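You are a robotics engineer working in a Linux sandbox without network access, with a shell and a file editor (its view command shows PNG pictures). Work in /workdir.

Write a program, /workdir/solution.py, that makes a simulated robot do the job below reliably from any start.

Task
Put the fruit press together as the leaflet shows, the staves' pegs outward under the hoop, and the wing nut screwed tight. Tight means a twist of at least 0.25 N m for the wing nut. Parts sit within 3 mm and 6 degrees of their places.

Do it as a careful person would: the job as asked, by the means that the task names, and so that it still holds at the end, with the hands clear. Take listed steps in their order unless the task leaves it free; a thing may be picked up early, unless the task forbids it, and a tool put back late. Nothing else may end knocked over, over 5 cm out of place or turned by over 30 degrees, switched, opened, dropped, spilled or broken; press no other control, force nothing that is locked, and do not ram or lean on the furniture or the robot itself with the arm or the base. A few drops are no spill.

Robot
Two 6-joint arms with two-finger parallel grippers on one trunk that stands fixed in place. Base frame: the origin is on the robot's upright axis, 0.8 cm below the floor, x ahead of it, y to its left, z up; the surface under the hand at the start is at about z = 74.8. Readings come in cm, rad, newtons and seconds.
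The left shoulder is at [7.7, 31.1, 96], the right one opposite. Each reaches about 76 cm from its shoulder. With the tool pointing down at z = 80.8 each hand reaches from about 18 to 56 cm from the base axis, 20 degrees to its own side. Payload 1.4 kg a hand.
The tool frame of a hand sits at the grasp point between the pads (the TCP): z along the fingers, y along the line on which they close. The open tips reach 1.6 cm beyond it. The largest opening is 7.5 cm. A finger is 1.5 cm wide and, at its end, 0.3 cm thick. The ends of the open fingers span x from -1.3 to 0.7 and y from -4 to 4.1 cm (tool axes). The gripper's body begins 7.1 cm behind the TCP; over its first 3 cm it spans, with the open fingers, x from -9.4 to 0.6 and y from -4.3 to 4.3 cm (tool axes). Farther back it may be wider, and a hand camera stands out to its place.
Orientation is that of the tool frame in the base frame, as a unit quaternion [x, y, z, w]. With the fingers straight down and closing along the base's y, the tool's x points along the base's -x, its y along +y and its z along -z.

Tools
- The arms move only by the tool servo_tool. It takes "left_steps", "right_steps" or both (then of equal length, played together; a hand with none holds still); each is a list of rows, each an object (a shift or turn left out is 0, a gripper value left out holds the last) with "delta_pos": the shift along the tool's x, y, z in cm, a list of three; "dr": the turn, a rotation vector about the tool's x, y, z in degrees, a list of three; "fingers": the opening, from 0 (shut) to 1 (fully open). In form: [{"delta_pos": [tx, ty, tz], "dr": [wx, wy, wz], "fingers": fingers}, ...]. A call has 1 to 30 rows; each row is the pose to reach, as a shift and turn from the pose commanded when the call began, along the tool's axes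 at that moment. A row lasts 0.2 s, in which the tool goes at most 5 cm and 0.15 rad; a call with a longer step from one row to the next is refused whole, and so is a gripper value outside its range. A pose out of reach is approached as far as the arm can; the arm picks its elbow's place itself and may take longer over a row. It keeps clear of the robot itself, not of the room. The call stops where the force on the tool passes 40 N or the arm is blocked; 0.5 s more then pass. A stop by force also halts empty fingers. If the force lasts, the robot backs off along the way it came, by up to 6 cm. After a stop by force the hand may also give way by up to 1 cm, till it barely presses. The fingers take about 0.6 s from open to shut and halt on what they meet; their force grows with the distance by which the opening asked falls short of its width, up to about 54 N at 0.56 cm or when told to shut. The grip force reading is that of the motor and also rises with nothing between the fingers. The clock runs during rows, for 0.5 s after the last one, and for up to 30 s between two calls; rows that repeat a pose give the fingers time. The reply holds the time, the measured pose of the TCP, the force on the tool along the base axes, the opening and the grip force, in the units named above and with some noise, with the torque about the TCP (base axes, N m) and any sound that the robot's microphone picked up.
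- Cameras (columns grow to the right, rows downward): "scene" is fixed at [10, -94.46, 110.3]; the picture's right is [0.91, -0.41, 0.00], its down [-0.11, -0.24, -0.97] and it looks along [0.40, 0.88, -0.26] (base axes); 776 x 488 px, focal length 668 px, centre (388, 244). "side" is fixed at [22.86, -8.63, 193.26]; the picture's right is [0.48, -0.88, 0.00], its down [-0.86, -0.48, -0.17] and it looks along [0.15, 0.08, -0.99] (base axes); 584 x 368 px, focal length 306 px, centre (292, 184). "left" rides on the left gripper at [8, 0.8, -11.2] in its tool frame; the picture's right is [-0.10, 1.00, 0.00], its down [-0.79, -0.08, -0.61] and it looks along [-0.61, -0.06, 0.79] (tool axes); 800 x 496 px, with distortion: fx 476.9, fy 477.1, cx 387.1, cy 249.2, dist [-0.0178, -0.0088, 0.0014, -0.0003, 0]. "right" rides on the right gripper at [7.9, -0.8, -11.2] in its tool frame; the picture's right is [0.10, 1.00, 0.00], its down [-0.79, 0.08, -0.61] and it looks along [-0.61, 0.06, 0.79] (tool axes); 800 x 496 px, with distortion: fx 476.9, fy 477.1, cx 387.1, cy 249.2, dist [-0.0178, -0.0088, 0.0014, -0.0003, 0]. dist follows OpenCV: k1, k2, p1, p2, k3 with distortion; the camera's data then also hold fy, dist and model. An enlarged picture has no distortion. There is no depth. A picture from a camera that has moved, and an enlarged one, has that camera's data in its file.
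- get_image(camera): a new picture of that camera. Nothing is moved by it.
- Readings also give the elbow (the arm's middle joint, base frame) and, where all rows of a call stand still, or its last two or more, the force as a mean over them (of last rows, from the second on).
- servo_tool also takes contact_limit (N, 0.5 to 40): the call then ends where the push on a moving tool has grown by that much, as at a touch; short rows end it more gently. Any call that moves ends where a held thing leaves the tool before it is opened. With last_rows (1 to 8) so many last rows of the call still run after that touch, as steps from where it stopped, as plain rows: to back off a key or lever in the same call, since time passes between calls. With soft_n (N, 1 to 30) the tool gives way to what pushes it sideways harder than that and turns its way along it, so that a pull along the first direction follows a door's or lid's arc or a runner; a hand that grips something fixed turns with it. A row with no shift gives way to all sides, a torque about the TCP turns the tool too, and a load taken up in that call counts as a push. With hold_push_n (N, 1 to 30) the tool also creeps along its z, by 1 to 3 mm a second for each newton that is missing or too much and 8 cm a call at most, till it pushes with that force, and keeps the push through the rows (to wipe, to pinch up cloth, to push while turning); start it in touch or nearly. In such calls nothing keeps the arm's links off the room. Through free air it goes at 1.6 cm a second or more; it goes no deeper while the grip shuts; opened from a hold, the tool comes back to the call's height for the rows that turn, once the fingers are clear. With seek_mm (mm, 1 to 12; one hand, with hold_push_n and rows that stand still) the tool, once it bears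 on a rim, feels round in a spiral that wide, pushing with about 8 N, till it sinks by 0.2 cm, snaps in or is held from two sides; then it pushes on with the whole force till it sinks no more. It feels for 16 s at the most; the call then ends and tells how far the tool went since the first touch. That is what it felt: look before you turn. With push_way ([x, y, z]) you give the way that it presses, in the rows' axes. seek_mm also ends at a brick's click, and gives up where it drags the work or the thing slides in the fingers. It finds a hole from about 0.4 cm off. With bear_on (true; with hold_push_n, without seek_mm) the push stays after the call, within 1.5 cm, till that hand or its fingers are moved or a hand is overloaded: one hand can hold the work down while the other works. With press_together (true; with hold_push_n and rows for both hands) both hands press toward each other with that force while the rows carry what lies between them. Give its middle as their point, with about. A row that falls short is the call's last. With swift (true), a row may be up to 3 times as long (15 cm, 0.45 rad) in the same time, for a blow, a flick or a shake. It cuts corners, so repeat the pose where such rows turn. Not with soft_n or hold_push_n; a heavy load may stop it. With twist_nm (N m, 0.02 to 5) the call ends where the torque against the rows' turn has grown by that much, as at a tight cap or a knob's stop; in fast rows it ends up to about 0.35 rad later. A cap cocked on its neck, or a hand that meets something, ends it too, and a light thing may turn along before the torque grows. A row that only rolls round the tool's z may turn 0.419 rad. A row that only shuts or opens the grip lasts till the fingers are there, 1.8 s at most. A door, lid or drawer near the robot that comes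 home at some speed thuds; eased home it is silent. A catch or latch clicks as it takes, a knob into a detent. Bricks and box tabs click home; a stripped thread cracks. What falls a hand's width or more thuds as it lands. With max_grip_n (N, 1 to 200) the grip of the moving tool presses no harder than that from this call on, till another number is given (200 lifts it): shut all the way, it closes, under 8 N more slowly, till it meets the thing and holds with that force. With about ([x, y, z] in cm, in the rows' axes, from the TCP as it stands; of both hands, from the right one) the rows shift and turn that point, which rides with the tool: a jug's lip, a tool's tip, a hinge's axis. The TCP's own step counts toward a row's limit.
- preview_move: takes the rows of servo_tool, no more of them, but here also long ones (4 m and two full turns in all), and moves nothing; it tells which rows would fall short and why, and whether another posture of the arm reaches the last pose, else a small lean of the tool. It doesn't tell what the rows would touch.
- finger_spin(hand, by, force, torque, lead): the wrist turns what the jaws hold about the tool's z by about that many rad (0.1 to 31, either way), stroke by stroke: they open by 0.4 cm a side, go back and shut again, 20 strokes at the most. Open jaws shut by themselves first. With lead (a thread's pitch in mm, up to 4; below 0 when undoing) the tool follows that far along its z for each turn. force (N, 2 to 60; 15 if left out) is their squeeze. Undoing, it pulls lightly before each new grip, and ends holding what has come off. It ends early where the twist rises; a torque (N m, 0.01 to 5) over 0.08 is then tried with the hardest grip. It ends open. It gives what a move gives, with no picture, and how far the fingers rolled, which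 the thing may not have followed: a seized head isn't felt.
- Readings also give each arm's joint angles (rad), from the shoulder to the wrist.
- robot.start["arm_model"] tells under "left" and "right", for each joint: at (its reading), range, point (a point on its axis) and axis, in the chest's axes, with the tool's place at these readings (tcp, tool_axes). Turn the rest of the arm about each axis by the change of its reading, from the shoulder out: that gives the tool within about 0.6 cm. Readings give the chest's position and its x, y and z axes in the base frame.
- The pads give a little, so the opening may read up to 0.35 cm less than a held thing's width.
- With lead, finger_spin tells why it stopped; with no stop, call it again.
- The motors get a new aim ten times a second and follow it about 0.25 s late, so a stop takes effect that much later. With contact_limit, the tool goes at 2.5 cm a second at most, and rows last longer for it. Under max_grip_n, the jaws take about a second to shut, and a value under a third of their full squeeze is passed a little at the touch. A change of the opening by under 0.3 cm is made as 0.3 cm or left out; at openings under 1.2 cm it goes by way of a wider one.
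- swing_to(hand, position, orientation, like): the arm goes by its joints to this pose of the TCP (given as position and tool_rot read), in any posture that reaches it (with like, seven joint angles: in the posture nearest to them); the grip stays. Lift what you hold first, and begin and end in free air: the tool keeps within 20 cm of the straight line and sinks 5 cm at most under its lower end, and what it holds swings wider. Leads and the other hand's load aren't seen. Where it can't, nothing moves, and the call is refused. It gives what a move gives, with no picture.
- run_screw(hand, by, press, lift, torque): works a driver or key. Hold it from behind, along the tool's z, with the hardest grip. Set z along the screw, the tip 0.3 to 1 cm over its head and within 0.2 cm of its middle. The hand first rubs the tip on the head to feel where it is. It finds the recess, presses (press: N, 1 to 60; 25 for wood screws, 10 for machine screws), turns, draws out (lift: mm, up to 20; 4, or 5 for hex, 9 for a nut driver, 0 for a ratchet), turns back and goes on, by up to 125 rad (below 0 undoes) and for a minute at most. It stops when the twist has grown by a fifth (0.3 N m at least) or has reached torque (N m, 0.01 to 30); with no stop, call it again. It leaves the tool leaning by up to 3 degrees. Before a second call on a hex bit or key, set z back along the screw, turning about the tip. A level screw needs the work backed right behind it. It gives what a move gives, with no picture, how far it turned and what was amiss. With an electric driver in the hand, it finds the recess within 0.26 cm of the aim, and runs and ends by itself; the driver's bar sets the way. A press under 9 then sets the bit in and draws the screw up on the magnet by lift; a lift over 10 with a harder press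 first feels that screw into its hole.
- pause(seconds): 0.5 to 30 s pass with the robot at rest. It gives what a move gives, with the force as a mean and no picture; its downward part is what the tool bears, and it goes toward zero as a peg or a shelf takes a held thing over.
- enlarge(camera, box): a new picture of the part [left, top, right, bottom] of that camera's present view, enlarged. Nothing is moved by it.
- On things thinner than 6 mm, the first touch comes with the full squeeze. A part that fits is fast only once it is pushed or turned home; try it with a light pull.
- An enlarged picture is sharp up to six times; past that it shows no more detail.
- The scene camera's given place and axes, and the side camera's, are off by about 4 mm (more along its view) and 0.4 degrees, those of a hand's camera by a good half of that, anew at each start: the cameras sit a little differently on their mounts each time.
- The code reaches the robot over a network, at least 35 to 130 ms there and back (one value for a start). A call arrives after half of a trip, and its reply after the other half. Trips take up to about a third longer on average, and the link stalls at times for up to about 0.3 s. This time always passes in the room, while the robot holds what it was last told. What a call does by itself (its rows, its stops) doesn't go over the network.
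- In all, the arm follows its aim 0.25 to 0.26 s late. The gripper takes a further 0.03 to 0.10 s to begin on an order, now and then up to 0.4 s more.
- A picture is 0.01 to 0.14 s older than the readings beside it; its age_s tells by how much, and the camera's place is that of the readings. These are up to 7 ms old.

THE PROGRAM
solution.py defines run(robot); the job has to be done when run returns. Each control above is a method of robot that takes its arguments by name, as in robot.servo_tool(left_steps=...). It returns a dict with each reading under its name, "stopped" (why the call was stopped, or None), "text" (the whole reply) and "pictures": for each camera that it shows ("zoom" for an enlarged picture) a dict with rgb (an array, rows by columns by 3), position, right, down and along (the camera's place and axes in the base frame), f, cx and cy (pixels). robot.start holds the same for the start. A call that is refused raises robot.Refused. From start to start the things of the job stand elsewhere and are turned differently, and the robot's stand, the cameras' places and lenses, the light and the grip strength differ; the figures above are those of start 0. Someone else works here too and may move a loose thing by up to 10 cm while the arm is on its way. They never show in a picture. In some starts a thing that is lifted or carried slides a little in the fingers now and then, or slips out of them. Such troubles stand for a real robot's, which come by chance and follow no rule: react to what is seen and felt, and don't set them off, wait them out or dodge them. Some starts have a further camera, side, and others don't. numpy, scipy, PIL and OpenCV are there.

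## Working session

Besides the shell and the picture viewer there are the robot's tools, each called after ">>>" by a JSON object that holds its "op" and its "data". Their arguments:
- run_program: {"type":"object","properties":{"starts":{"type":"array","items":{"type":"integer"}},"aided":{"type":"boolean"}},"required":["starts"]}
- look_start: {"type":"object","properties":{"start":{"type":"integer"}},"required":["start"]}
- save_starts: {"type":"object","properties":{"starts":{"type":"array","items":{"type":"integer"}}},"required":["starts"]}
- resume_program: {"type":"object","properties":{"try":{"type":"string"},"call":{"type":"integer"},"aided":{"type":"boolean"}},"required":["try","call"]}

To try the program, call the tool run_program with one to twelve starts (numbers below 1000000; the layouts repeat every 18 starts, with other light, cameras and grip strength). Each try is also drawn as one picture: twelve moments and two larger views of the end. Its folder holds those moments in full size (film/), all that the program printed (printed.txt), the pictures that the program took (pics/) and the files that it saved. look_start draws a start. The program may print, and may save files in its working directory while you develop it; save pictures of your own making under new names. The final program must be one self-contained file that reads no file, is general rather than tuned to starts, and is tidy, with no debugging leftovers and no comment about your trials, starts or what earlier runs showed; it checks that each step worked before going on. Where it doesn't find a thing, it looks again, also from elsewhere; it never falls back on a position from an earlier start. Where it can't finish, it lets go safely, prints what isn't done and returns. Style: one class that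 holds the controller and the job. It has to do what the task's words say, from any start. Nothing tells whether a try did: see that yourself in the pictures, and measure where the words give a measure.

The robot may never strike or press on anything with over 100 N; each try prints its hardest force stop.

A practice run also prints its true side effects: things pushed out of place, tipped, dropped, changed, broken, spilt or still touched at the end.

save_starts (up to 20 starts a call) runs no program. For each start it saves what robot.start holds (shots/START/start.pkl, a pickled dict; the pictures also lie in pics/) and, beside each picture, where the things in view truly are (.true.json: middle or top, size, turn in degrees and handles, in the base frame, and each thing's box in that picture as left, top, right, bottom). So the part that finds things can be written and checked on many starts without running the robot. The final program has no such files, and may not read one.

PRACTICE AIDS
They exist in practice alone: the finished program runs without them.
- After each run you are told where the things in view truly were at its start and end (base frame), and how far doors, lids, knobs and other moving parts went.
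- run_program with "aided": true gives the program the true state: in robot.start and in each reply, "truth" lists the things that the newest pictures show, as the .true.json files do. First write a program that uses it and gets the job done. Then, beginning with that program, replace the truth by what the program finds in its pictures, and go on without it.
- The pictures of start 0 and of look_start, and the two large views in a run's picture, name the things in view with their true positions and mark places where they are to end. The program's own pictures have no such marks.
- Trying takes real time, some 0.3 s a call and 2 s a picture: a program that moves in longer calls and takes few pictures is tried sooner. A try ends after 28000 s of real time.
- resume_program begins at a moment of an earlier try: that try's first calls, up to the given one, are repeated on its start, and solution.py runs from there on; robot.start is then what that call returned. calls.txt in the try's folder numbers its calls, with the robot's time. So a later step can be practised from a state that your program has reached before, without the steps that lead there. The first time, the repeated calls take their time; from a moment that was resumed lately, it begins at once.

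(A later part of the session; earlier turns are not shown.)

```bash
cd /workdir && ls . src exp tools && wc -l src/* && cat src/a_head.py src/b_mesh.py src/c_parts.py
```

```text
.:
build
exp
old
pics
py
runs
shots
solution.py
src
start0
tmp
tools

exp:
base.py
bodies.pkl
cams.pkl
collect_tones.py
e1.py
e2.py
e3.py
e4.py
e5.py
fit_arm.py
fit_grip.py
fit_parts.py
fit_tones.py
params.json
shapes0.py
t_detect.py
t_kp.py
x1.py
x2.py

src:
a_head.py
b_mesh.py
c_parts.py
d_vision.py
e_arm.py
f_state.py
g_motion.py
h_find.py
i_plan.py
j_hands.py
z_run.py

tools:
__pycache__
dev.py
devfun.py
devtail.py
ed.py
lib.py
mont.py
truth.py
  116 src/a_head.py
   95 src/b_mesh.py
  137 src/c_parts.py
  353 src/d_vision.py
  238 src/e_arm.py
  199 src/f_state.py
  166 src/g_motion.py
  112 src/h_find.py
   81 src/i_plan.py
   80 src/j_hands.py
    3 src/z_run.py
 1580 total
"""Assembles the fruit press as its leaflet shows.

Lengths are in cm and angles in rad. Poses are 4 x 4 matrices in the base frame, lifted so that
the table top is at z = 0. The parts are known by their shapes, whose edges are fitted to the
pictures; one Kalman filter keeps track of the parts, the cameras and the errors of the arms.
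"""
import itertools
from types import SimpleNamespace

import cv2
import numpy as np
from scipy import ndimage
from scipy.spatial import ConvexHull
from scipy.spatial.transform import Rotation

X, Y, UP = np.eye(3)
DEG = np.pi / 180


# ---------------------------------------------------------------- poses

def length(vectors):
    return np.sqrt(np.einsum("...i,...i", vectors, vectors))


def unit(vectors):
    vectors = np.asarray(vectors, float)
    return vectors / (length(vectors)[..., None] + 1e-12)


def crossing(vector):
    """The matrix that takes the cross product with a vector."""
    x, y, z = vector
    return np.array([[0, -z, y], [z, 0, -x], [-y, x, 0]])


def rot(vector):
    return cv2.Rodrigues(np.array(vector, float))[0]


def rotvec(matrix):
    return Rotation.from_matrix(matrix).as_rotvec()


def pose(position=(0, 0, 0), rotation=np.eye(3)):
    result = np.eye(4)
    result[:3, :3], result[:3, 3] = rotation, position
    return result


def turn(angle, axis=UP):
    return pose(rotation=rot(np.multiply(axis, angle)))


def facing(position, z, y):
    """The pose with this z axis whose y axis is nearest to y."""
    x = unit(np.cross(y, z))
    return pose(position, np.c_[x, np.cross(unit(z), x), unit(z)])


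def inverse(frame):
    return np.linalg.inv(frame)


def apply(frame, points):
    return np.asarray(points, float) @ frame[:3, :3].T + frame[:3, 3]


def raised(frame, height):
    return pose(UP * height) @ frame


def nudged(frame, step):
    """The frame shifted by step[:3] and turned about its own origin by step[3:]."""
    return pose(frame[:3, 3] + step[:3], rot(step[3:]) @ frame[:3, :3])


def difference(frame, origin):
    """The step that nudges origin onto frame."""
    return np.r_[frame[:3, 3] - origin[:3, 3], rotvec(frame[:3, :3] @ origin[:3, :3].T)]


def lever(offset):
    """Turns the step of a frame into that of a point which rides on it at this offset."""
    result = np.eye(6)
    result[:3, 3:] = -crossing(offset)
    return result


def apart(first, second):
    """Distance and angle between poses."""
    cosine = ((first[..., :3, :3] * second[..., :3, :3]).sum((-1, -2)) - 1) / 2
    return length(first[..., :3, 3] - second[..., :3, 3]), np.arccos(np.clip(cosine, -1, 1))


def heading(vector):
    return np.arctan2(vector[1], vector[0])


def circle(count):
    return np.arange(count) * 2 * np.pi / count


def level(angle):
    return np.array([np.cos(angle), np.sin(angle), 0])


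def spread_out(points, gap):
    """Indices of some of the points, such that none is farther than gap from a chosen one."""
    chosen, distances = [], np.full(len(points), np.inf)
    while distances.max() > gap:
        chosen.append(distances.argmax())
        distances = np.minimum(distances, length(points - points[chosen[-1]]))
    return np.array(chosen)


# ---------------------------------------------------------------- shapes

TABLE, RED, STEEL, MIRROR, BAND, PEG, OAK, BEECH, DARKWOOD, BLACK, PAPER = range(11)


def loft(rings, stuff, closed=False, top=None):
    """A solid through a row of outlines: its corners, faces and the faces' materials."""
    rings = np.asarray(rings, float)
    count, size = rings.shape[:2]
    index = np.arange(count * size).reshape(count, size)
    faces = [[index[i, j], index[i, (j + 1) % size],
              index[(i + 1) % count, (j + 1) % size], index[(i + 1) % count, j]]
             for i in range(count if closed else count - 1) for j in range(size)]
    if not closed:
        faces += [list(index[0, ::-1]), list(index[-1])]
    corners = rings.reshape(-1, 3)
    if sum(area_vector(corners[face]) @ corners[face[0]] for face in faces) < 0:
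        faces = [face[::-1] for face in faces]
    stuffs = [stuff] * (len(faces) - 1) + [stuff if top is None else top]
    return corners, faces, stuffs


def area_vector(outline):
    return np.cross(outline, np.roll(outline, -1, axis=0)).sum(0) / 2


def prism(outline, low, high, stuff, top=None):
    return loft([[(x, y, z) for x, y in outline] for z in (low, high)], stuff, top=top)


def box(xs, ys, zs, stuff, top=None):
    outline = [(xs[0], ys[0]), (xs[1], ys[0]), (xs[1], ys[1]), (xs[0], ys[1])]
    return prism(outline, *zs, stuff, top)


def lathe(profile, sides, stuff, hollow=False):
    angles = np.arange(sides) * 2 * np.pi / sides
    return loft([[(r * np.cos(a), r * np.sin(a), z) for a in angles] for r, z in profile],
                stuff, closed=hollow)


def placed(frame, solid):
    return (apply(frame, solid[0]),) + solid[1:]


def make_shape(solids, spacing=0.25):
    """Joins solids into a mesh, with points along its edges for the fitting."""
    corners, faces, stuffs = [], [], []
    for points, polygons, materials in solids:
        faces += [np.array(polygon) + len(corners) for polygon in polygons]
        corners += list(points)
        stuffs += materials
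    corners = np.array(corners)
    normals = unit([area_vector(corners[face]) for face in faces])
    sides = {}
    for k, face in enumerate(faces):
        for a, b in zip(face, np.roll(face, -1)):
            sides.setdefault((min(a, b), max(a, b)), []).append(k)
    ends, sides = corners[np.array(list(sides))], np.array(list(sides.values()))
    spans = ends[:, 1] - ends[:, 0]
    counts = np.round(np.linalg.norm(spans, axis=1) / spacing).astype(int)
    edge = np.repeat(np.arange(len(ends)), counts)
    along = np.concatenate([(np.arange(n) + 0.5) / max(n, 1) for n in counts])
    return SimpleNamespace(
        corners=corners, faces=faces, normals=normals, stuffs=np.array(stuffs),
        anchors=corners[[face[0] for face in faces]],
        points=ends[edge, 0] + along[:, None] * spans[edge],
        ends=ends, edge=edge, along=along,  # DEV
        ways=unit(spans)[edge], sides=normals[sides[edge]])


def block(xs, ys, zs, rounding=0, wall=np.inf):
    """An obstacle: a box whose upright edges may be rounded and which may be hollow."""
    spans = np.array([xs, ys, zs], float)
    return np.r_[spans.mean(1), np.ptp(spans, axis=1) / 2, rounding, wall]


def column(radius, zs, wall=np.inf):
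    return block((-radius, radius), (-radius, radius), zs, radius, wall)


def distance_to(blocks, points):
    """Signed distance from points to the nearest of some obstacles."""
    nearest = np.inf
    for *box_, rounding, wall in blocks:
        x, y, z = np.moveaxis(np.abs(points - box_[:3]) - box_[3:] + (rounding, rounding, 0), -1, 0)
        flat = corner_distance(x, y) - rounding
        nearest = np.minimum(nearest, corner_distance(np.maximum(flat, -flat - wall), z))
    return nearest


def corner_distance(a, b):
    return np.where((a > 0) & (b > 0), np.sqrt(a * a + b * b), np.maximum(a, b))


# ---------------------------------------------------------------- the things on the table

def both(size):
    return -size, size


def rectangle(x, y, z):
    return [(x, y, z), (-x, y, z), (-x, -y, z), (x, -y, z)]


def rest_poses(shape, twins):
    """The ways in which a shape can lie on the table, upright first; its origin is its middle."""
    planes, rests = ConvexHull(shape.corners).equations, []
    for plane in sorted(planes, key=lambda plane: (plane[2] > -0.9999, -plane[3])):
        up, height = -plane[:3], -plane[3]
        steady = (planes[:, :3] @ (-up * height) + planes[:, 3]).max() < 1e-6
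        if steady and all(rest[2, :3] @ twin[:3, :3] @ up < 0.97 for rest in rests for twin in twins):
            rests.append(raised(inverse(facing((0, 0, 0), up, Y if abs(up[1]) < 0.7 else X)), height))
    return rests


def make_kind(name, stuff, solids, blocks, pinches=(), twins=(), mass=0.0, spacing=0.25):
    """A kind of thing. A pinch is a point, the way that the jaws close, their gap and a cost."""
    shape, twins = make_shape(solids, spacing), np.array([np.eye(4), *twins])
    some = spread_out(shape.points, 3 * spacing)
    return SimpleNamespace(
        name=name, stuff=stuff, shape=shape, blocks=blocks, pinches=pinches, twins=twins, mass=mass,
        rests=rest_poses(shape, twins) if mass else [np.eye(4)], size=length(shape.corners).max(),
        outline=shape.points[some], outward=unit(shape.sides[some].sum(1)))


FLIPS = [turn(np.pi, axis) for axis in (X, Y, UP)]
FLOOR, SLOT_TOP, SPINDLE_TOP = 3.0, 4.4, 15.0
PLATE_MIDDLE = np.array([0, 2.3, 0.95])


def pan_kind():
    solids = [lathe([(9.36, 2.52), (9.6, 4.16), (9.22, 4.16), (9.1, FLOOR)], 64, RED),
              lathe([(0.6, FLOOR), (0.6, 14.82), (0.48, 14.94)], 16, STEEL),
              box(both(4.56), both(0.1), (FLOOR, 3.94), RED),
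              box(both(1.65), (-12.15, -9.3), (2.52, 2.88), RED)]
    solids += [box((k * 1.36, k * 1.65), (-12.15, -9.3), (2.88, 3.91), RED) for k in (-1, 1)]
    corner = [(4.98, 1.92), (6.69, 1.92), (6.69, 2.77), (6.09, 3.37), (4.88, 2.16)]
    socket = [box(xs, both(1.92), (FLOOR, 4.35), MIRROR, STEEL) for xs in ((4.98, 5.31), (6.36, 6.69))]
    socket.append(prism(corner, FLOOR, 4.35, MIRROR, STEEL))
    solids += [placed(turn(angle), solid) for angle in circle(8) for solid in socket]
    blocks = [column(9.6, (0, FLOOR)), column(9.6, (0, 4.2), 0.4), column(7, (0, SLOT_TOP), 2),
              column(0.6, (0, SPINDLE_TOP)), block(both(1.65), (-12.2, -9.4), (2.5, 4))]
    return make_kind("pan", RED, solids, blocks, spacing=0.4)


def plate_kind():
    outline = [4.87 * level(angle)[:2] for angle in np.linspace(0.051, np.pi - 0.051, 25)]
    outline += [(-0.74, 0.25), (-0.74, 0.73), (0.74, 0.73), (0.74, 0.25)]
    handle = both(0.67), (1.36, 4.24), (1.37, 3.54)
    solids = [prism(outline, 0.03, 1.37, DARKWOOD), box(*handle, DARKWOOD)]
    blocks = [block(both(x), (0.25, y), (0, 1.4)) for x, y in ((4.8, 2.2), (4, 3.7), (2.6, 4.8))]
    blocks = np.array(blocks + [block(*handle)]) - np.r_[PLATE_MIDDLE, np.zeros(5)]
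    pinches = [((0, 0.6, 1.8), X, 1.4, 0)]
    return make_kind("half plate", DARKWOOD, [placed(pose(-PLATE_MIDDLE), s) for s in solids],
                     blocks, pinches, mass=0.04)


def beech_kind():
    pinches = [((0, y, z), X, 2.2, 0) for y in (-2.3, 0, 2.3) for z in (-1.3, 1.3)]
    pinches += [((x, 0, 0), UP, 4, 0) for x in (-0.3, 0.3)]
    return make_kind("beech block", BEECH, [box(both(1.07), both(3.46), both(1.94), BEECH)],
                     [block(both(1.1), both(3.5), both(2))], pinches, FLIPS, 0.045)


def drilled_kind():
    half = [0.68 * level(angle)[:2] for angle in np.linspace(np.pi / 2, -np.pi / 2, 11)]
    half += [(0, -1.68), (3.97, -1.68), (3.97, 1.68), (0, 1.68)]
    solids = [placed(turn(angle), prism(half, -1.75, 1.75, BEECH)) for angle in circle(2)]
    pinches = [((0, 0, z), Y, 3.4, 0) for z in (-0.6, 0.6)]
    pinches += [((x, y, 0), UP, 3.6, 0) for x in (-1.6, 1.6) for y in (-0.5, 0.5)]
    return make_kind("drilled block", BEECH, solids, [block(both(4), both(1.7), both(1.8))],
                     pinches, FLIPS, 0.065)


def stave_kind():
    solids = [loft([rectangle(1.89, 0.5, -4.96), rectangle(1.89, 0.5, 4.37),
                    rectangle(1.65, 0.29, 4.92)], OAK),
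              placed(pose((0, 0, 1.73), rot(X * np.pi / 2)),
                     lathe([(0.33, 0.5), (0.33, 1.32)], 12, PEG))]
    blocks = [block(both(1.9), both(0.5), both(5)), block(both(0.33), (-1.35, 0), (1.4, 2.1))]
    pinches = [((0, 0, 3.5), Y, 1, 0), ((0, 0, 3.5), X, 3.8, 1.5), ((0, 0, 0), X, 3.8, 1.5)]
    return make_kind("stave", OAK, solids, blocks, pinches, mass=0.03)


def hoop_kind():
    lugs = [((k * 6.9, k * 9.57), both(0.68), both(0.76)) for k in (-1, 1)]
    solids = [lathe([(6.68, -0.78), (7.04, -0.78), (7.04, 0.78), (6.68, 0.78)], 64, BAND, True)]
    solids += [box(*lug, BAND, STEEL) for lug in lugs]
    blocks = [column(7.04, both(0.8), 0.36)] + [block(*lug) for lug in lugs]
    pinches = [((x, 0, z), Y, 1.4, 0) for x in (-8.4, 8.4) for z in (-0.25, 0.25)]
    return make_kind("hoop", BAND, solids, blocks, pinches, FLIPS, 0.2, 0.35)


def disc_kind():
    profile = [(0.64, -0.56), (2.69, -0.56), (2.69, 0.45), (2.59, 0.55), (0.64, 0.55)]
    twins = [turn(angle) @ flip for angle in circle(24) for flip in (np.eye(4), FLIPS[0])]
    return make_kind("disc", BLACK, [lathe(profile, 36, BLACK, True)], [column(2.7, both(0.6))],
                     [((0, 0, 0.45), Y, 5.4, 0)], twins[1:], 0.19, 0.2)


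def nut_kind():
    wing = loft([[(x, -y, low), (x, y, low), (x, y, low + 1.5), (x, -y, low + 1.5)]
                 for x, y, low in ((1.2, 0.59, -0.9), (4.37, 0.43, -0.11))], RED)
    hub = lathe([(0.63, -1.47), (1.41, -1.47), (1.41, 0.7), (1.3, 0.86), (0.63, 0.86)], 24, RED, True)
    blocks = [column(1.4, (-1.5, 0.9)), block(both(4.4), both(0.55), (-0.9, 1.4))]
    return make_kind("wing nut", RED, [hub, wing, placed(FLIPS[2], wing)], blocks,
                     [((0, 0, -0.1), Y, 2.8, 0)], FLIPS[2:], 0.12, 0.2)


def rack_kind():
    ys, zs = [-5.49, -4.09, -2.91, 2.91, 4.09, 5.49], (0, 1.32)
    xs = [-13] + [6.2 * k + x for k in (-1.5, -0.5, 0.5, 1.5) for x in both(1.98)] + [13]
    solids = [box(both(13), ys[i:i + 2], zs, BEECH) for i in (0, 2, 4)]
    solids += [box(xs[j:j + 2], ys[i:i + 2], zs, BEECH) for i in (1, 3) for j in range(0, 10, 2)]
    solids.append(box(both(12), both(4.5), (0, 0.4), BEECH))
    return make_kind("rack", BEECH, solids, [block(both(13), both(5.5), (0, 1.4))], spacing=0.6)


def leaflet_kind():
    """The leaflet's board, with its origin in the middle of its lower edge."""
    board = both(21), (0, 30), (-0.4, 0)
    kind = make_kind("leaflet", PAPER, [box(*board, PAPER)], [block(*board[:2], (-20, 0))], spacing=1)
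    kind.rests = [raised(turn(60 * DEG, X), 0.4)]
    return kind


PAN, PLATE, BLOCK, DRILLED = pan_kind(), plate_kind(), beech_kind(), drilled_kind()
STAVE, HOOP, DISC, NUT = stave_kind(), hoop_kind(), disc_kind(), nut_kind()
RACK, LEAFLET = rack_kind(), leaflet_kind()
```

```bash
cd /workdir && cat src/d_vision.py
```

```text
# ---------------------------------------------------------------- pictures

# Per material: brightness, redness and blueness against the table's (logarithms), and their spread.
LOOKS = np.array([
    [[-0.20, 0.01, -0.01], [0.55, 0.05, 0.06]],
    [[-0.60, 1.18, 0.08], [0.55, 0.28, 0.08]],
    [[0.35, 0.26, 0.10], [0.55, 0.07, 0.08]],
    [[-0.70, 0.80, 0.11], [0.60, 0.40, 0.11]],
    [[-0.30, 0.18, 0.06], [0.70, 0.08, 0.08]],
    [[-0.85, 0.38, 0.02], [0.50, 0.20, 0.22]],
    [[-0.05, 0.54, -0.26], [0.60, 0.09, 0.11]],
    [[0.40, 0.41, -0.15], [0.65, 0.07, 0.08]],
    [[-0.35, 0.62, 0.02], [0.60, 0.12, 0.07]],
    [[-0.60, 0.25, 0.17], [0.55, 0.06, 0.08]],
    [[0.70, 0.28, 0.12], [0.60, 0.07, 0.08]]], np.float32)
TONE_AXES = np.array([[1 / 3, 1, 0], [1 / 3, -1, -1], [1 / 3, 0, 1]], np.float32)
GUESSES = np.vstack([np.zeros(6), np.random.default_rng(0).normal(size=(700, 6))])


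def tones(colours):
    colours = colours.astype(np.float32)
    return (np.log(colours + 14) - 0.3 * np.log(280 - colours)) @ TONE_AXES


def likeness(tone, stuff):
    """How well tones, taken against the table's, suit a material, from 0 to 1."""
    odd = (tone - LOOKS[stuff, 0]) / LOOKS[stuff, 1]
    return np.square(np.square(8 / (8 + np.einsum("...i,...i", odd, odd))))


def table_tone(image):
    """The tone of the green table top in a picture, or None where too little of it shows."""
    tone = tones(image[::4, ::4]).reshape(-1, 3)
    green = -tone[:, 1] - 0.7 * tone[:, 2]
    chosen = (green > max(0.17, 0.6 * np.percentile(green, 97))) & (tone[:, 1] < 0)
    return np.median(tone[chosen], axis=0) if chosen.mean() > 0.04 else None


def camera_pose(picture):
    axes = np.array([picture[key] for key in ("right", "down", "along")], float).T
    return pose(picture["position"], Rotation.from_matrix(axes).as_matrix())


def make_view(picture):
    """A picture, a little smoothed and without distortion."""
    image = np.ascontiguousarray(picture["rgb"])
    f, centre = picture["f"], np.array([picture["cx"], picture["cy"]]) - 0.5
    if picture.get("dist") is not None:
        lens = np.array([[f, 0, centre[0]], [0, picture.get("fy", f), centre[1]], [0, 0, 1]])
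        ideal = np.array([[f, 0, centre[0]], [0, f, centre[1]], [0, 0, 1]])
        maps = cv2.initUndistortRectifyMap(lens, np.array(picture["dist"], float), None, ideal,
                                           image.shape[1::-1], cv2.CV_32FC1)
        image = cv2.remap(image, *maps, cv2.INTER_CUBIC, borderMode=cv2.BORDER_REPLICATE)
    return SimpleNamespace(image=cv2.GaussianBlur(image, (0, 0), 0.7), f=f, centre=centre,
                           size=np.array(image.shape[1::-1]))


def altered(thing, **changes):
    return SimpleNamespace(**{**vars(thing), **changes})


def project(view, points):
    """Pixels and depths of points."""
    local = (points - view.pose[:3, 3]) @ view.pose[:3, :3]
    return view.centre + view.f * local[..., :2] / np.maximum(local[..., 2:], 0.1), local[..., 2]


def inside(view, pixels, margin=0):
    return ((pixels >= margin) & (pixels <= view.size - 1 - margin)).all(-1)


def pick_pixels(image, pixels):
    columns = np.clip(np.rint(pixels[..., 0]), 0, image.shape[1] - 1).astype(int)
    rows = np.clip(np.rint(pixels[..., 1]), 0, image.shape[0] - 1).astype(int)
    return image[rows, columns]


def on_level(view, pixels, height):
    """Where the rays through pixels meet a level plane."""
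    flat = (np.asarray(pixels, float) - view.centre) / view.f
    rays = np.concatenate([flat, np.ones_like(flat[..., :1])], -1) @ view.pose[:3, :3].T
    return view.pose[:3, 3] + rays * (height - view.pose[2, 3]) / np.minimum(rays[..., 2:], -1e-3)


def cropped(view, thing):
    """The part of a view, and of its drawing, around a thing."""
    pixels = project(view, apply(thing.pose, thing.kind.outline))[0]
    low = np.clip(pixels.min(0) - 30, 0, view.size - 10).astype(int)
    high = np.clip(pixels.max(0) + 30, low + 10, view.size).astype(int)
    window, drawing = np.s_[low[1]:high[1], low[0]:high[0]], view.drawing
    return altered(view, image=view.image[window], centre=view.centre - low, size=high - low,
                   drawing=altered(drawing, nearness=drawing.nearness[window],
                                   face_at=drawing.face_at[window]))


def blank(view):
    return SimpleNamespace(nearness=np.full(view.size[::-1], 1e-3, np.float32), owners=[0],
                           face_at=np.zeros(view.size[::-1], np.int16), stuffs=[TABLE], normals=[UP])


def render(view, things, under):
    """Adds things to a drawing: per pixel the nearness (1 / depth) and face, per face what it is."""
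    nearness, face_at = under.nearness.copy(), under.face_at.copy()
    columns, rows = ((np.arange(n) - c).astype(np.float32) for n, c in zip(view.size, view.centre))
    owners, stuffs, normals, first = [under.owners], [under.stuffs], [under.normals], len(under.owners)
    for thing in things:
        shape = thing.kind.shape
        pixels, depths = project(view, apply(thing.pose, shape.corners))
        if depths.max() < 1 or (pixels.max(0) < 0).any() or (pixels.min(0) > view.size).any():
            continue
        frame = inverse(view.pose) @ thing.pose
        outward = shape.normals @ frame[:3, :3].T
        offsets = (outward * apply(frame, shape.anchors)).sum(1)
        for k in np.flatnonzero(offsets < -1e-3):
            outline, depth = pixels[shape.faces[k]], depths[shape.faces[k]].tolist()
            left, top = np.maximum(outline.min(0), 0).astype(int)
            right, bottom = np.minimum(outline.max(0) + 2, view.size).astype(int)
            if left >= right or top >= bottom or min(depth) < 2:
                continue
            mask = np.zeros((bottom - top, right - left), np.uint8)
            cv2.fillPoly(mask, [np.rint((outline - (left, top)) * 16).astype(np.int32)], 1, shift=4)
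            a, b, c = (outward[k] / offsets[k] / (view.f, view.f, 1)).tolist()
            plane = np.clip(a * columns[left:right] + c + b * rows[top:bottom, None],
                            1 / max(depth), 1 / min(depth))
            window = np.s_[top:bottom, left:right]
            front = mask.view(bool) & (plane > nearness[window])
            np.copyto(nearness[window], plane, where=front)
            face_at[window][front] = first + k
        owners.append([id(thing)] * len(shape.faces))
        stuffs.append(shape.stuffs)
        normals.append(shape.normals @ thing.pose[:3, :3].T)
        first += len(shape.faces)
    return SimpleNamespace(nearness=nearness, face_at=face_at, owners=np.concatenate(owners),
                           stuffs=np.concatenate(stuffs), normals=np.concatenate(normals))


def visible_edges(view, drawing, thing):
    """The edge points of a thing that should show, with the materials on either side."""
    shape = thing.kind.shape
    eye = apply(inverse(thing.pose), view.pose[:3, 3])
    front = np.einsum("nij,nj->ni", shape.sides, eye - shape.points) > 0
    sharp = (shape.sides[:, 0] * shape.sides[:, 1]).sum(1) < 0.6
    chosen = np.flatnonzero((front[:, 0] != front[:, 1]) | (sharp & front.all(1)))
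    points = shape.points[chosen]
    pixels, depths = project(view, apply(thing.pose, points))
    run = project(view, apply(thing.pose, points + 0.01 * shape.ways[chosen]))[0] - pixels
    across = unit(run[:, ::-1] * (1, -1))
    keep = inside(view, pixels, 4) & (depths > 2) & (length(run) * depths / view.f > 0.002)
    beside = pixels[:, None] + np.array([-1.6, 1.6, -4, 4])[:, None] * across[:, None]
    faces = pick_pixels(drawing.face_at, beside)
    gaps = 1 / pick_pixels(drawing.nearness, beside) - depths[:, None]
    own = drawing.owners[faces] == id(thing)
    keep &= (gaps[:, :2].max(1) > -0.05 - 2 * depths / view.f) & own[:, :2].any(1)
    keep &= ~(~own & (gaps < -0.6)).any(1)
    stuffs, normals = drawing.stuffs[faces[:, :2]], drawing.normals[faces[:, :2]]
    keep &= (stuffs[:, 0] != stuffs[:, 1]) | ((normals[:, 0] * normals[:, 1]).sum(1) < 0.85)
    return SimpleNamespace(points=points[keep], across=across[keep], stuffs=stuffs[keep],
                           index=chosen[keep],  # DEV
                           own=own[keep, :2], share=keep.sum() / max(len(keep), 1))


def find_steps(view, edges, pixels, reach):
    """Across each edge point, within reach pixels: where the colour steps, and how aptly."""
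    offsets = np.arange(-reach - 3, reach + 4)
    line = pixels[:, None] + offsets[:, None] * edges.across[:, None]
    along = (edges.across[:, ::-1] * (1, -1))[:, None]
    values = sum(cv2.remap(view.image, (line + k * along).astype(np.float32), None, cv2.INTER_LINEAR,
                           borderMode=cv2.BORDER_REPLICATE) / np.float32(3) for k in (-1.5, 0, 1.5))
    tone, slope = tones(values) - view.table, length(values[:, 2:] - values[:, :-2])
    before, here, after = slope[:, 1:-3], slope[:, 2:-2], slope[:, 3:-1]
    contrast = here / (length(values[:, 3:-3]) + 40)
    vague = 0.1 + 0.4 * np.clip(np.abs(tone[..., 0] + 0.05) / 0.6 - 1.1, 0, 1)
    suits = [np.maximum(likeness(tone[:, window], edges.stuffs[:, [side]]) ** 0.6,
                        vague[:, window] + 0.17 * ~edges.own[:, [side]])
             for side, window in enumerate((np.s_[1:-5], np.s_[5:-1]))]
    worth = contrast ** 2 / (contrast ** 2 + 0.08 ** 2) * np.minimum(suits[0] * suits[1] * 2, 1)
    shift = 0.5 * (after - before) / np.maximum(2 * here - before - after, 1e-3)
    return offsets[3:-3] + np.clip(shift, -0.5, 0.5), worth * ((here >= before) & (here > after))


def fit_edges(view, frame, edges, doubt):
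    """Fits the edges of a thing at frame, whose place against the camera has covariance doubt.

    Gives the step that the thing should take, what the picture alone says of it (an information
    matrix and vector), and the share of the edges that were found.
    """
    points = apply(frame, edges.points)
    pixels, depths = project(view, points)
    inward = -((pixels - view.centre) * edges.across).sum(1)
    push = (np.c_[view.f * edges.across, inward] / depths[:, None]) @ view.pose[:3, :3].T
    slopes = np.c_[push, np.cross(points - frame[:3, 3], push)]
    grain = max(1.0, 0.035 * view.f / depths.mean())
    unsure = np.percentile(np.sqrt(((slopes @ doubt) * slopes).sum(1)), 90)
    reach = int(min(2.5 * unsure + 3 * grain + 1, 60))
    places, worth = find_steps(view, edges, pixels, reach)
    root, trust, step = np.linalg.cholesky(doubt), inverse(doubt), np.zeros(6)
    some, scale = np.arange(0, len(points), len(points) // 200 + 1), 1.2
    while scale * unsure > 1.5 * grain:
        blur = max(grain, scale * unsure / 4)
        field = ndimage.gaussian_filter1d(worth[some], blur, axis=1, mode="constant") * 2.5 * blur
        field = np.pad(field / (field + 0.5), ((0, 0), (1, 1)))
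        tries = step + scale * GUESSES @ root.T
        cells = np.clip(tries @ slopes[some].T + reach + 1.5, 0, 2 * reach + 2).astype(int)
        merit = field[np.arange(len(some)), cells].mean(1) - 0.003 * ((tries @ trust) * tries).sum(1)
        step, scale = tries[merit.argmax()], scale * 0.6
    for blur in np.array([2, 1.5, 1.2, 1, 1]) * grain:
        belief = worth * np.exp(-0.5 * ((places - (slopes @ step)[:, None]) / blur) ** 2)
        found = 1.25 * belief.max(1) / (belief.max(1) + 0.25)
        weighted = slopes.T * found / blur ** 2 / max(3, found.sum() / 80)
        information = weighted @ slopes
        pull = weighted @ places[np.arange(len(points)), belief.argmax(1)]
        step = np.linalg.solve(information + trust, pull)
    plain = np.where(edges.stuffs[:, 0] == edges.stuffs[:, 1], 0.25, 1)
    return SimpleNamespace(step=step, information=information, pull=pull,
                           found=found, miss=places[np.arange(len(points)), belief.argmax(1)], slopes=slopes,  # DEV
                           support=np.average(found, weights=plain), weight=edges.share * plain.mean())


def in_sight(view, points):
    """The pixels of points, and which of them nothing in the view's drawing hides."""
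    pixels, depths = project(view, points)
    shown = inside(view, pixels) & (depths > 3)
    shown[shown] = pick_pixels(view.drawing.nearness, pixels[shown]) * depths[shown] < 1
    return pixels, shown


def evidence(view, stuff):
    """At half size: how much a view speaks for a material, not the table or what is drawn."""
    tone = tones(view.image[::2, ::2]) - view.table
    drawn = view.drawing.stuffs[view.drawing.face_at[::2, ::2]]
    suits, known = likeness(tone, stuff), np.maximum(likeness(tone, TABLE), likeness(tone, drawn))
    return (suits - known) / (suits + known + 0.05)


# ---------------------------------------------------------------- searching

CELL = 0.6
CORNER, CELLS = np.array([12, -72, 0.3]), np.array([132, 240, 26])


def cell_of(points):
    cells = np.clip(np.rint((points - CORNER) / CELL), 0, CELLS - 1).astype(np.int32)
    return tuple(np.moveaxis(cells, -1, 0))


def table_top(views):
    """For each column of cells, how far it is inside the table's edges."""
    points = CORNER + CELL * np.moveaxis(np.indices((*CELLS[:2], 1)), 0, -1)[:, :, 0]
    green = np.zeros(CELLS[:2], bool)
    for view in views:
        pixels, shown = in_sight(view, points)
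        green |= shown & (likeness(tones(pick_pixels(view.image, pixels)) - view.table, TABLE) > 0.4)
    patches = ndimage.label(ndimage.binary_opening(green, iterations=6))[0]
    largest = patches == np.bincount(patches.ravel(), patches.ravel() > 0).argmax()
    top = cv2.fillConvexPoly(np.zeros(green.shape, np.uint8), cv2.convexHull(np.argwhere(largest.T)), 1)
    return CELL * (ndimage.distance_transform_edt(top) - ndimage.distance_transform_edt(1 - top))


def volume_of(stuff, views, region, top):
    """How much the views speak for a material in each cell over a region, up to a height."""
    points = CORNER + CELL * np.argwhere(region[..., None] & (np.arange(CELLS[2]) * CELL < top + 1))
    votes, counts = np.zeros((2, len(points)))
    for view in views:
        pixels, shown = in_sight(view, points)
        if not shown.any():
            continue
        slop = 0.15 * view.f / np.median(length(points[shown][::20] - view.pose[:3, 3]))
        picture = cv2.dilate(evidence(view, stuff), None, iterations=int(slop + 0.5))
        vote = pick_pixels(picture, pixels[shown] / 2)
        votes[shown] += np.minimum(vote, 2 * vote)
        counts += shown
        open_ = votes > -4.5
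        points, votes, counts = points[open_], votes[open_], counts[open_]
    volume = np.full(CELLS, -1, np.float32)
    volume[cell_of(points)] = np.maximum(votes / (counts + 0.5), -1)
    return volume


def guesses_for(kind, volume, stances, count):
    """The poses at which a kind suits a volume best. A stance at height nan may be at any."""
    some = spread_out(kind.outline, kind.size / 3.5 if kind.mass else 2)
    outline, outward, found = kind.outline[some], kind.outward[some], []
    good = np.argwhere(volume > max(volume.max() - 0.8, -0.5))
    good = CORNER + CELL * good[np.argsort(-volume[tuple(good.T)])]
    for stance in stances:
        inner, outer = ((outline + k * outward) @ stance[:3, :3].T for k in (-0.3, 1.4))
        seeds = good - inner[np.abs(inner[:, 2] - 1).argmin()]
        if np.isnan(stance[2, 3]):
            seeds = seeds[:600:2]
        else:
            seeds = seeds[np.abs(seeds[:, 2] - stance[2, 3]) <= CELL / 2][:3000]
            seeds[:, 2] = stance[2, 3]
            inner, outer = (points[np.abs(points[:, 2] + stance[2, 3] - 7) < 8]
                            for points in (inner, outer))
        scores = volume[cell_of(seeds[:, None] + inner[:8])].mean(1)
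        seeds = seeds[np.argsort(-scores)[:60 + len(seeds) // 3]]
        scores = volume[cell_of(seeds[:, None] + inner)].mean(1) \
            - 0.6 * volume[cell_of(seeds[:, None] + outer)].mean(1)
        for _ in range(min(count, len(seeds))):
            found.append((scores.max(), pose(seeds[scores.argmax()], stance[:3, :3])))
            scores[length(seeds - seeds[scores.argmax()]) < 1.5] = -9
    guesses = []
    for score, frame in sorted(found, key=lambda pair: -pair[0]):
        if score < 0.1 or len(guesses) == count:
            break
        distance, angle = apart(np.reshape(guesses, (-1, 1, 4, 4)), frame @ kind.twins)
        if (distance[:, 0] < 2).sum() < 3 and not ((distance < 2) & (angle < 0.6)).any():
            guesses.append(frame)
    return guesses


def best_views(thing, views, count):
    """The views that show most of a thing."""
    def worth(view):
        share = in_sight(view, apply(thing.pose, thing.kind.outline))[1].mean()
        return (share - 0.15) * min(view.f / apart(view.pose, thing.pose)[0], 12)
    return [view for view in sorted(views, key=worth)[:-count - 1:-1] if worth(view) > 0]


def try_out(kind, frame, views, spread):
    """Fits a guess to views. Its merit grows with all that the views confirm of it."""
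    guess = SimpleNamespace(kind=kind, pose=frame, merit=-1.0, support=0.0)
    wobble = np.diag([0.2] * 3 + [0.005] * 3) ** 2
    for scale in (1, 0.6, 0.3):
        doubt, results = np.diag(spread * scale) ** 2, [(0, 1e-3)]
        for view in (cropped(view, guess) for view in views):
            drawing = render(view, [guess], view.drawing)
            edges = visible_edges(view, drawing, guess)
            if len(edges.points) > 20:
                fit = fit_edges(view, guess.pose, edges, doubt + wobble)
                gain = doubt @ inverse(np.eye(6) + fit.information @ (doubt + wobble))
                guess.pose = nudged(guess.pose, gain @ fit.pull)
                doubt = doubt - gain @ fit.information @ doubt
                covered = drawing.face_at[::2, ::2] >= len(view.drawing.owners)
                colour = evidence(view, kind.stuff)[covered].sum() / (covered.sum() + 1)
                results.append((fit.support + 0.3 * min(colour - 0.3, 0), fit.weight))
        supports, weights = np.transpose(results)
        guess.support, guess.merit = np.average(supports, weights=weights), (supports - 0.35) @ weights
        if guess.support < 0.5 - 0.2 * scale:
            break
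    return guess


def overlap(thing, other):
    """The share of a thing's outline that lies in another thing."""
    points = apply(inverse(other.pose) @ thing.pose, thing.kind.outline - 0.4 * thing.kind.outward)
    return (distance_to(other.kind.blocks, points) < 0).mean()


def turned_round(rests, size):
    return [turn(angle) @ rest for rest in rests for angle in circle(int(5 * min(size, 18)))]
```

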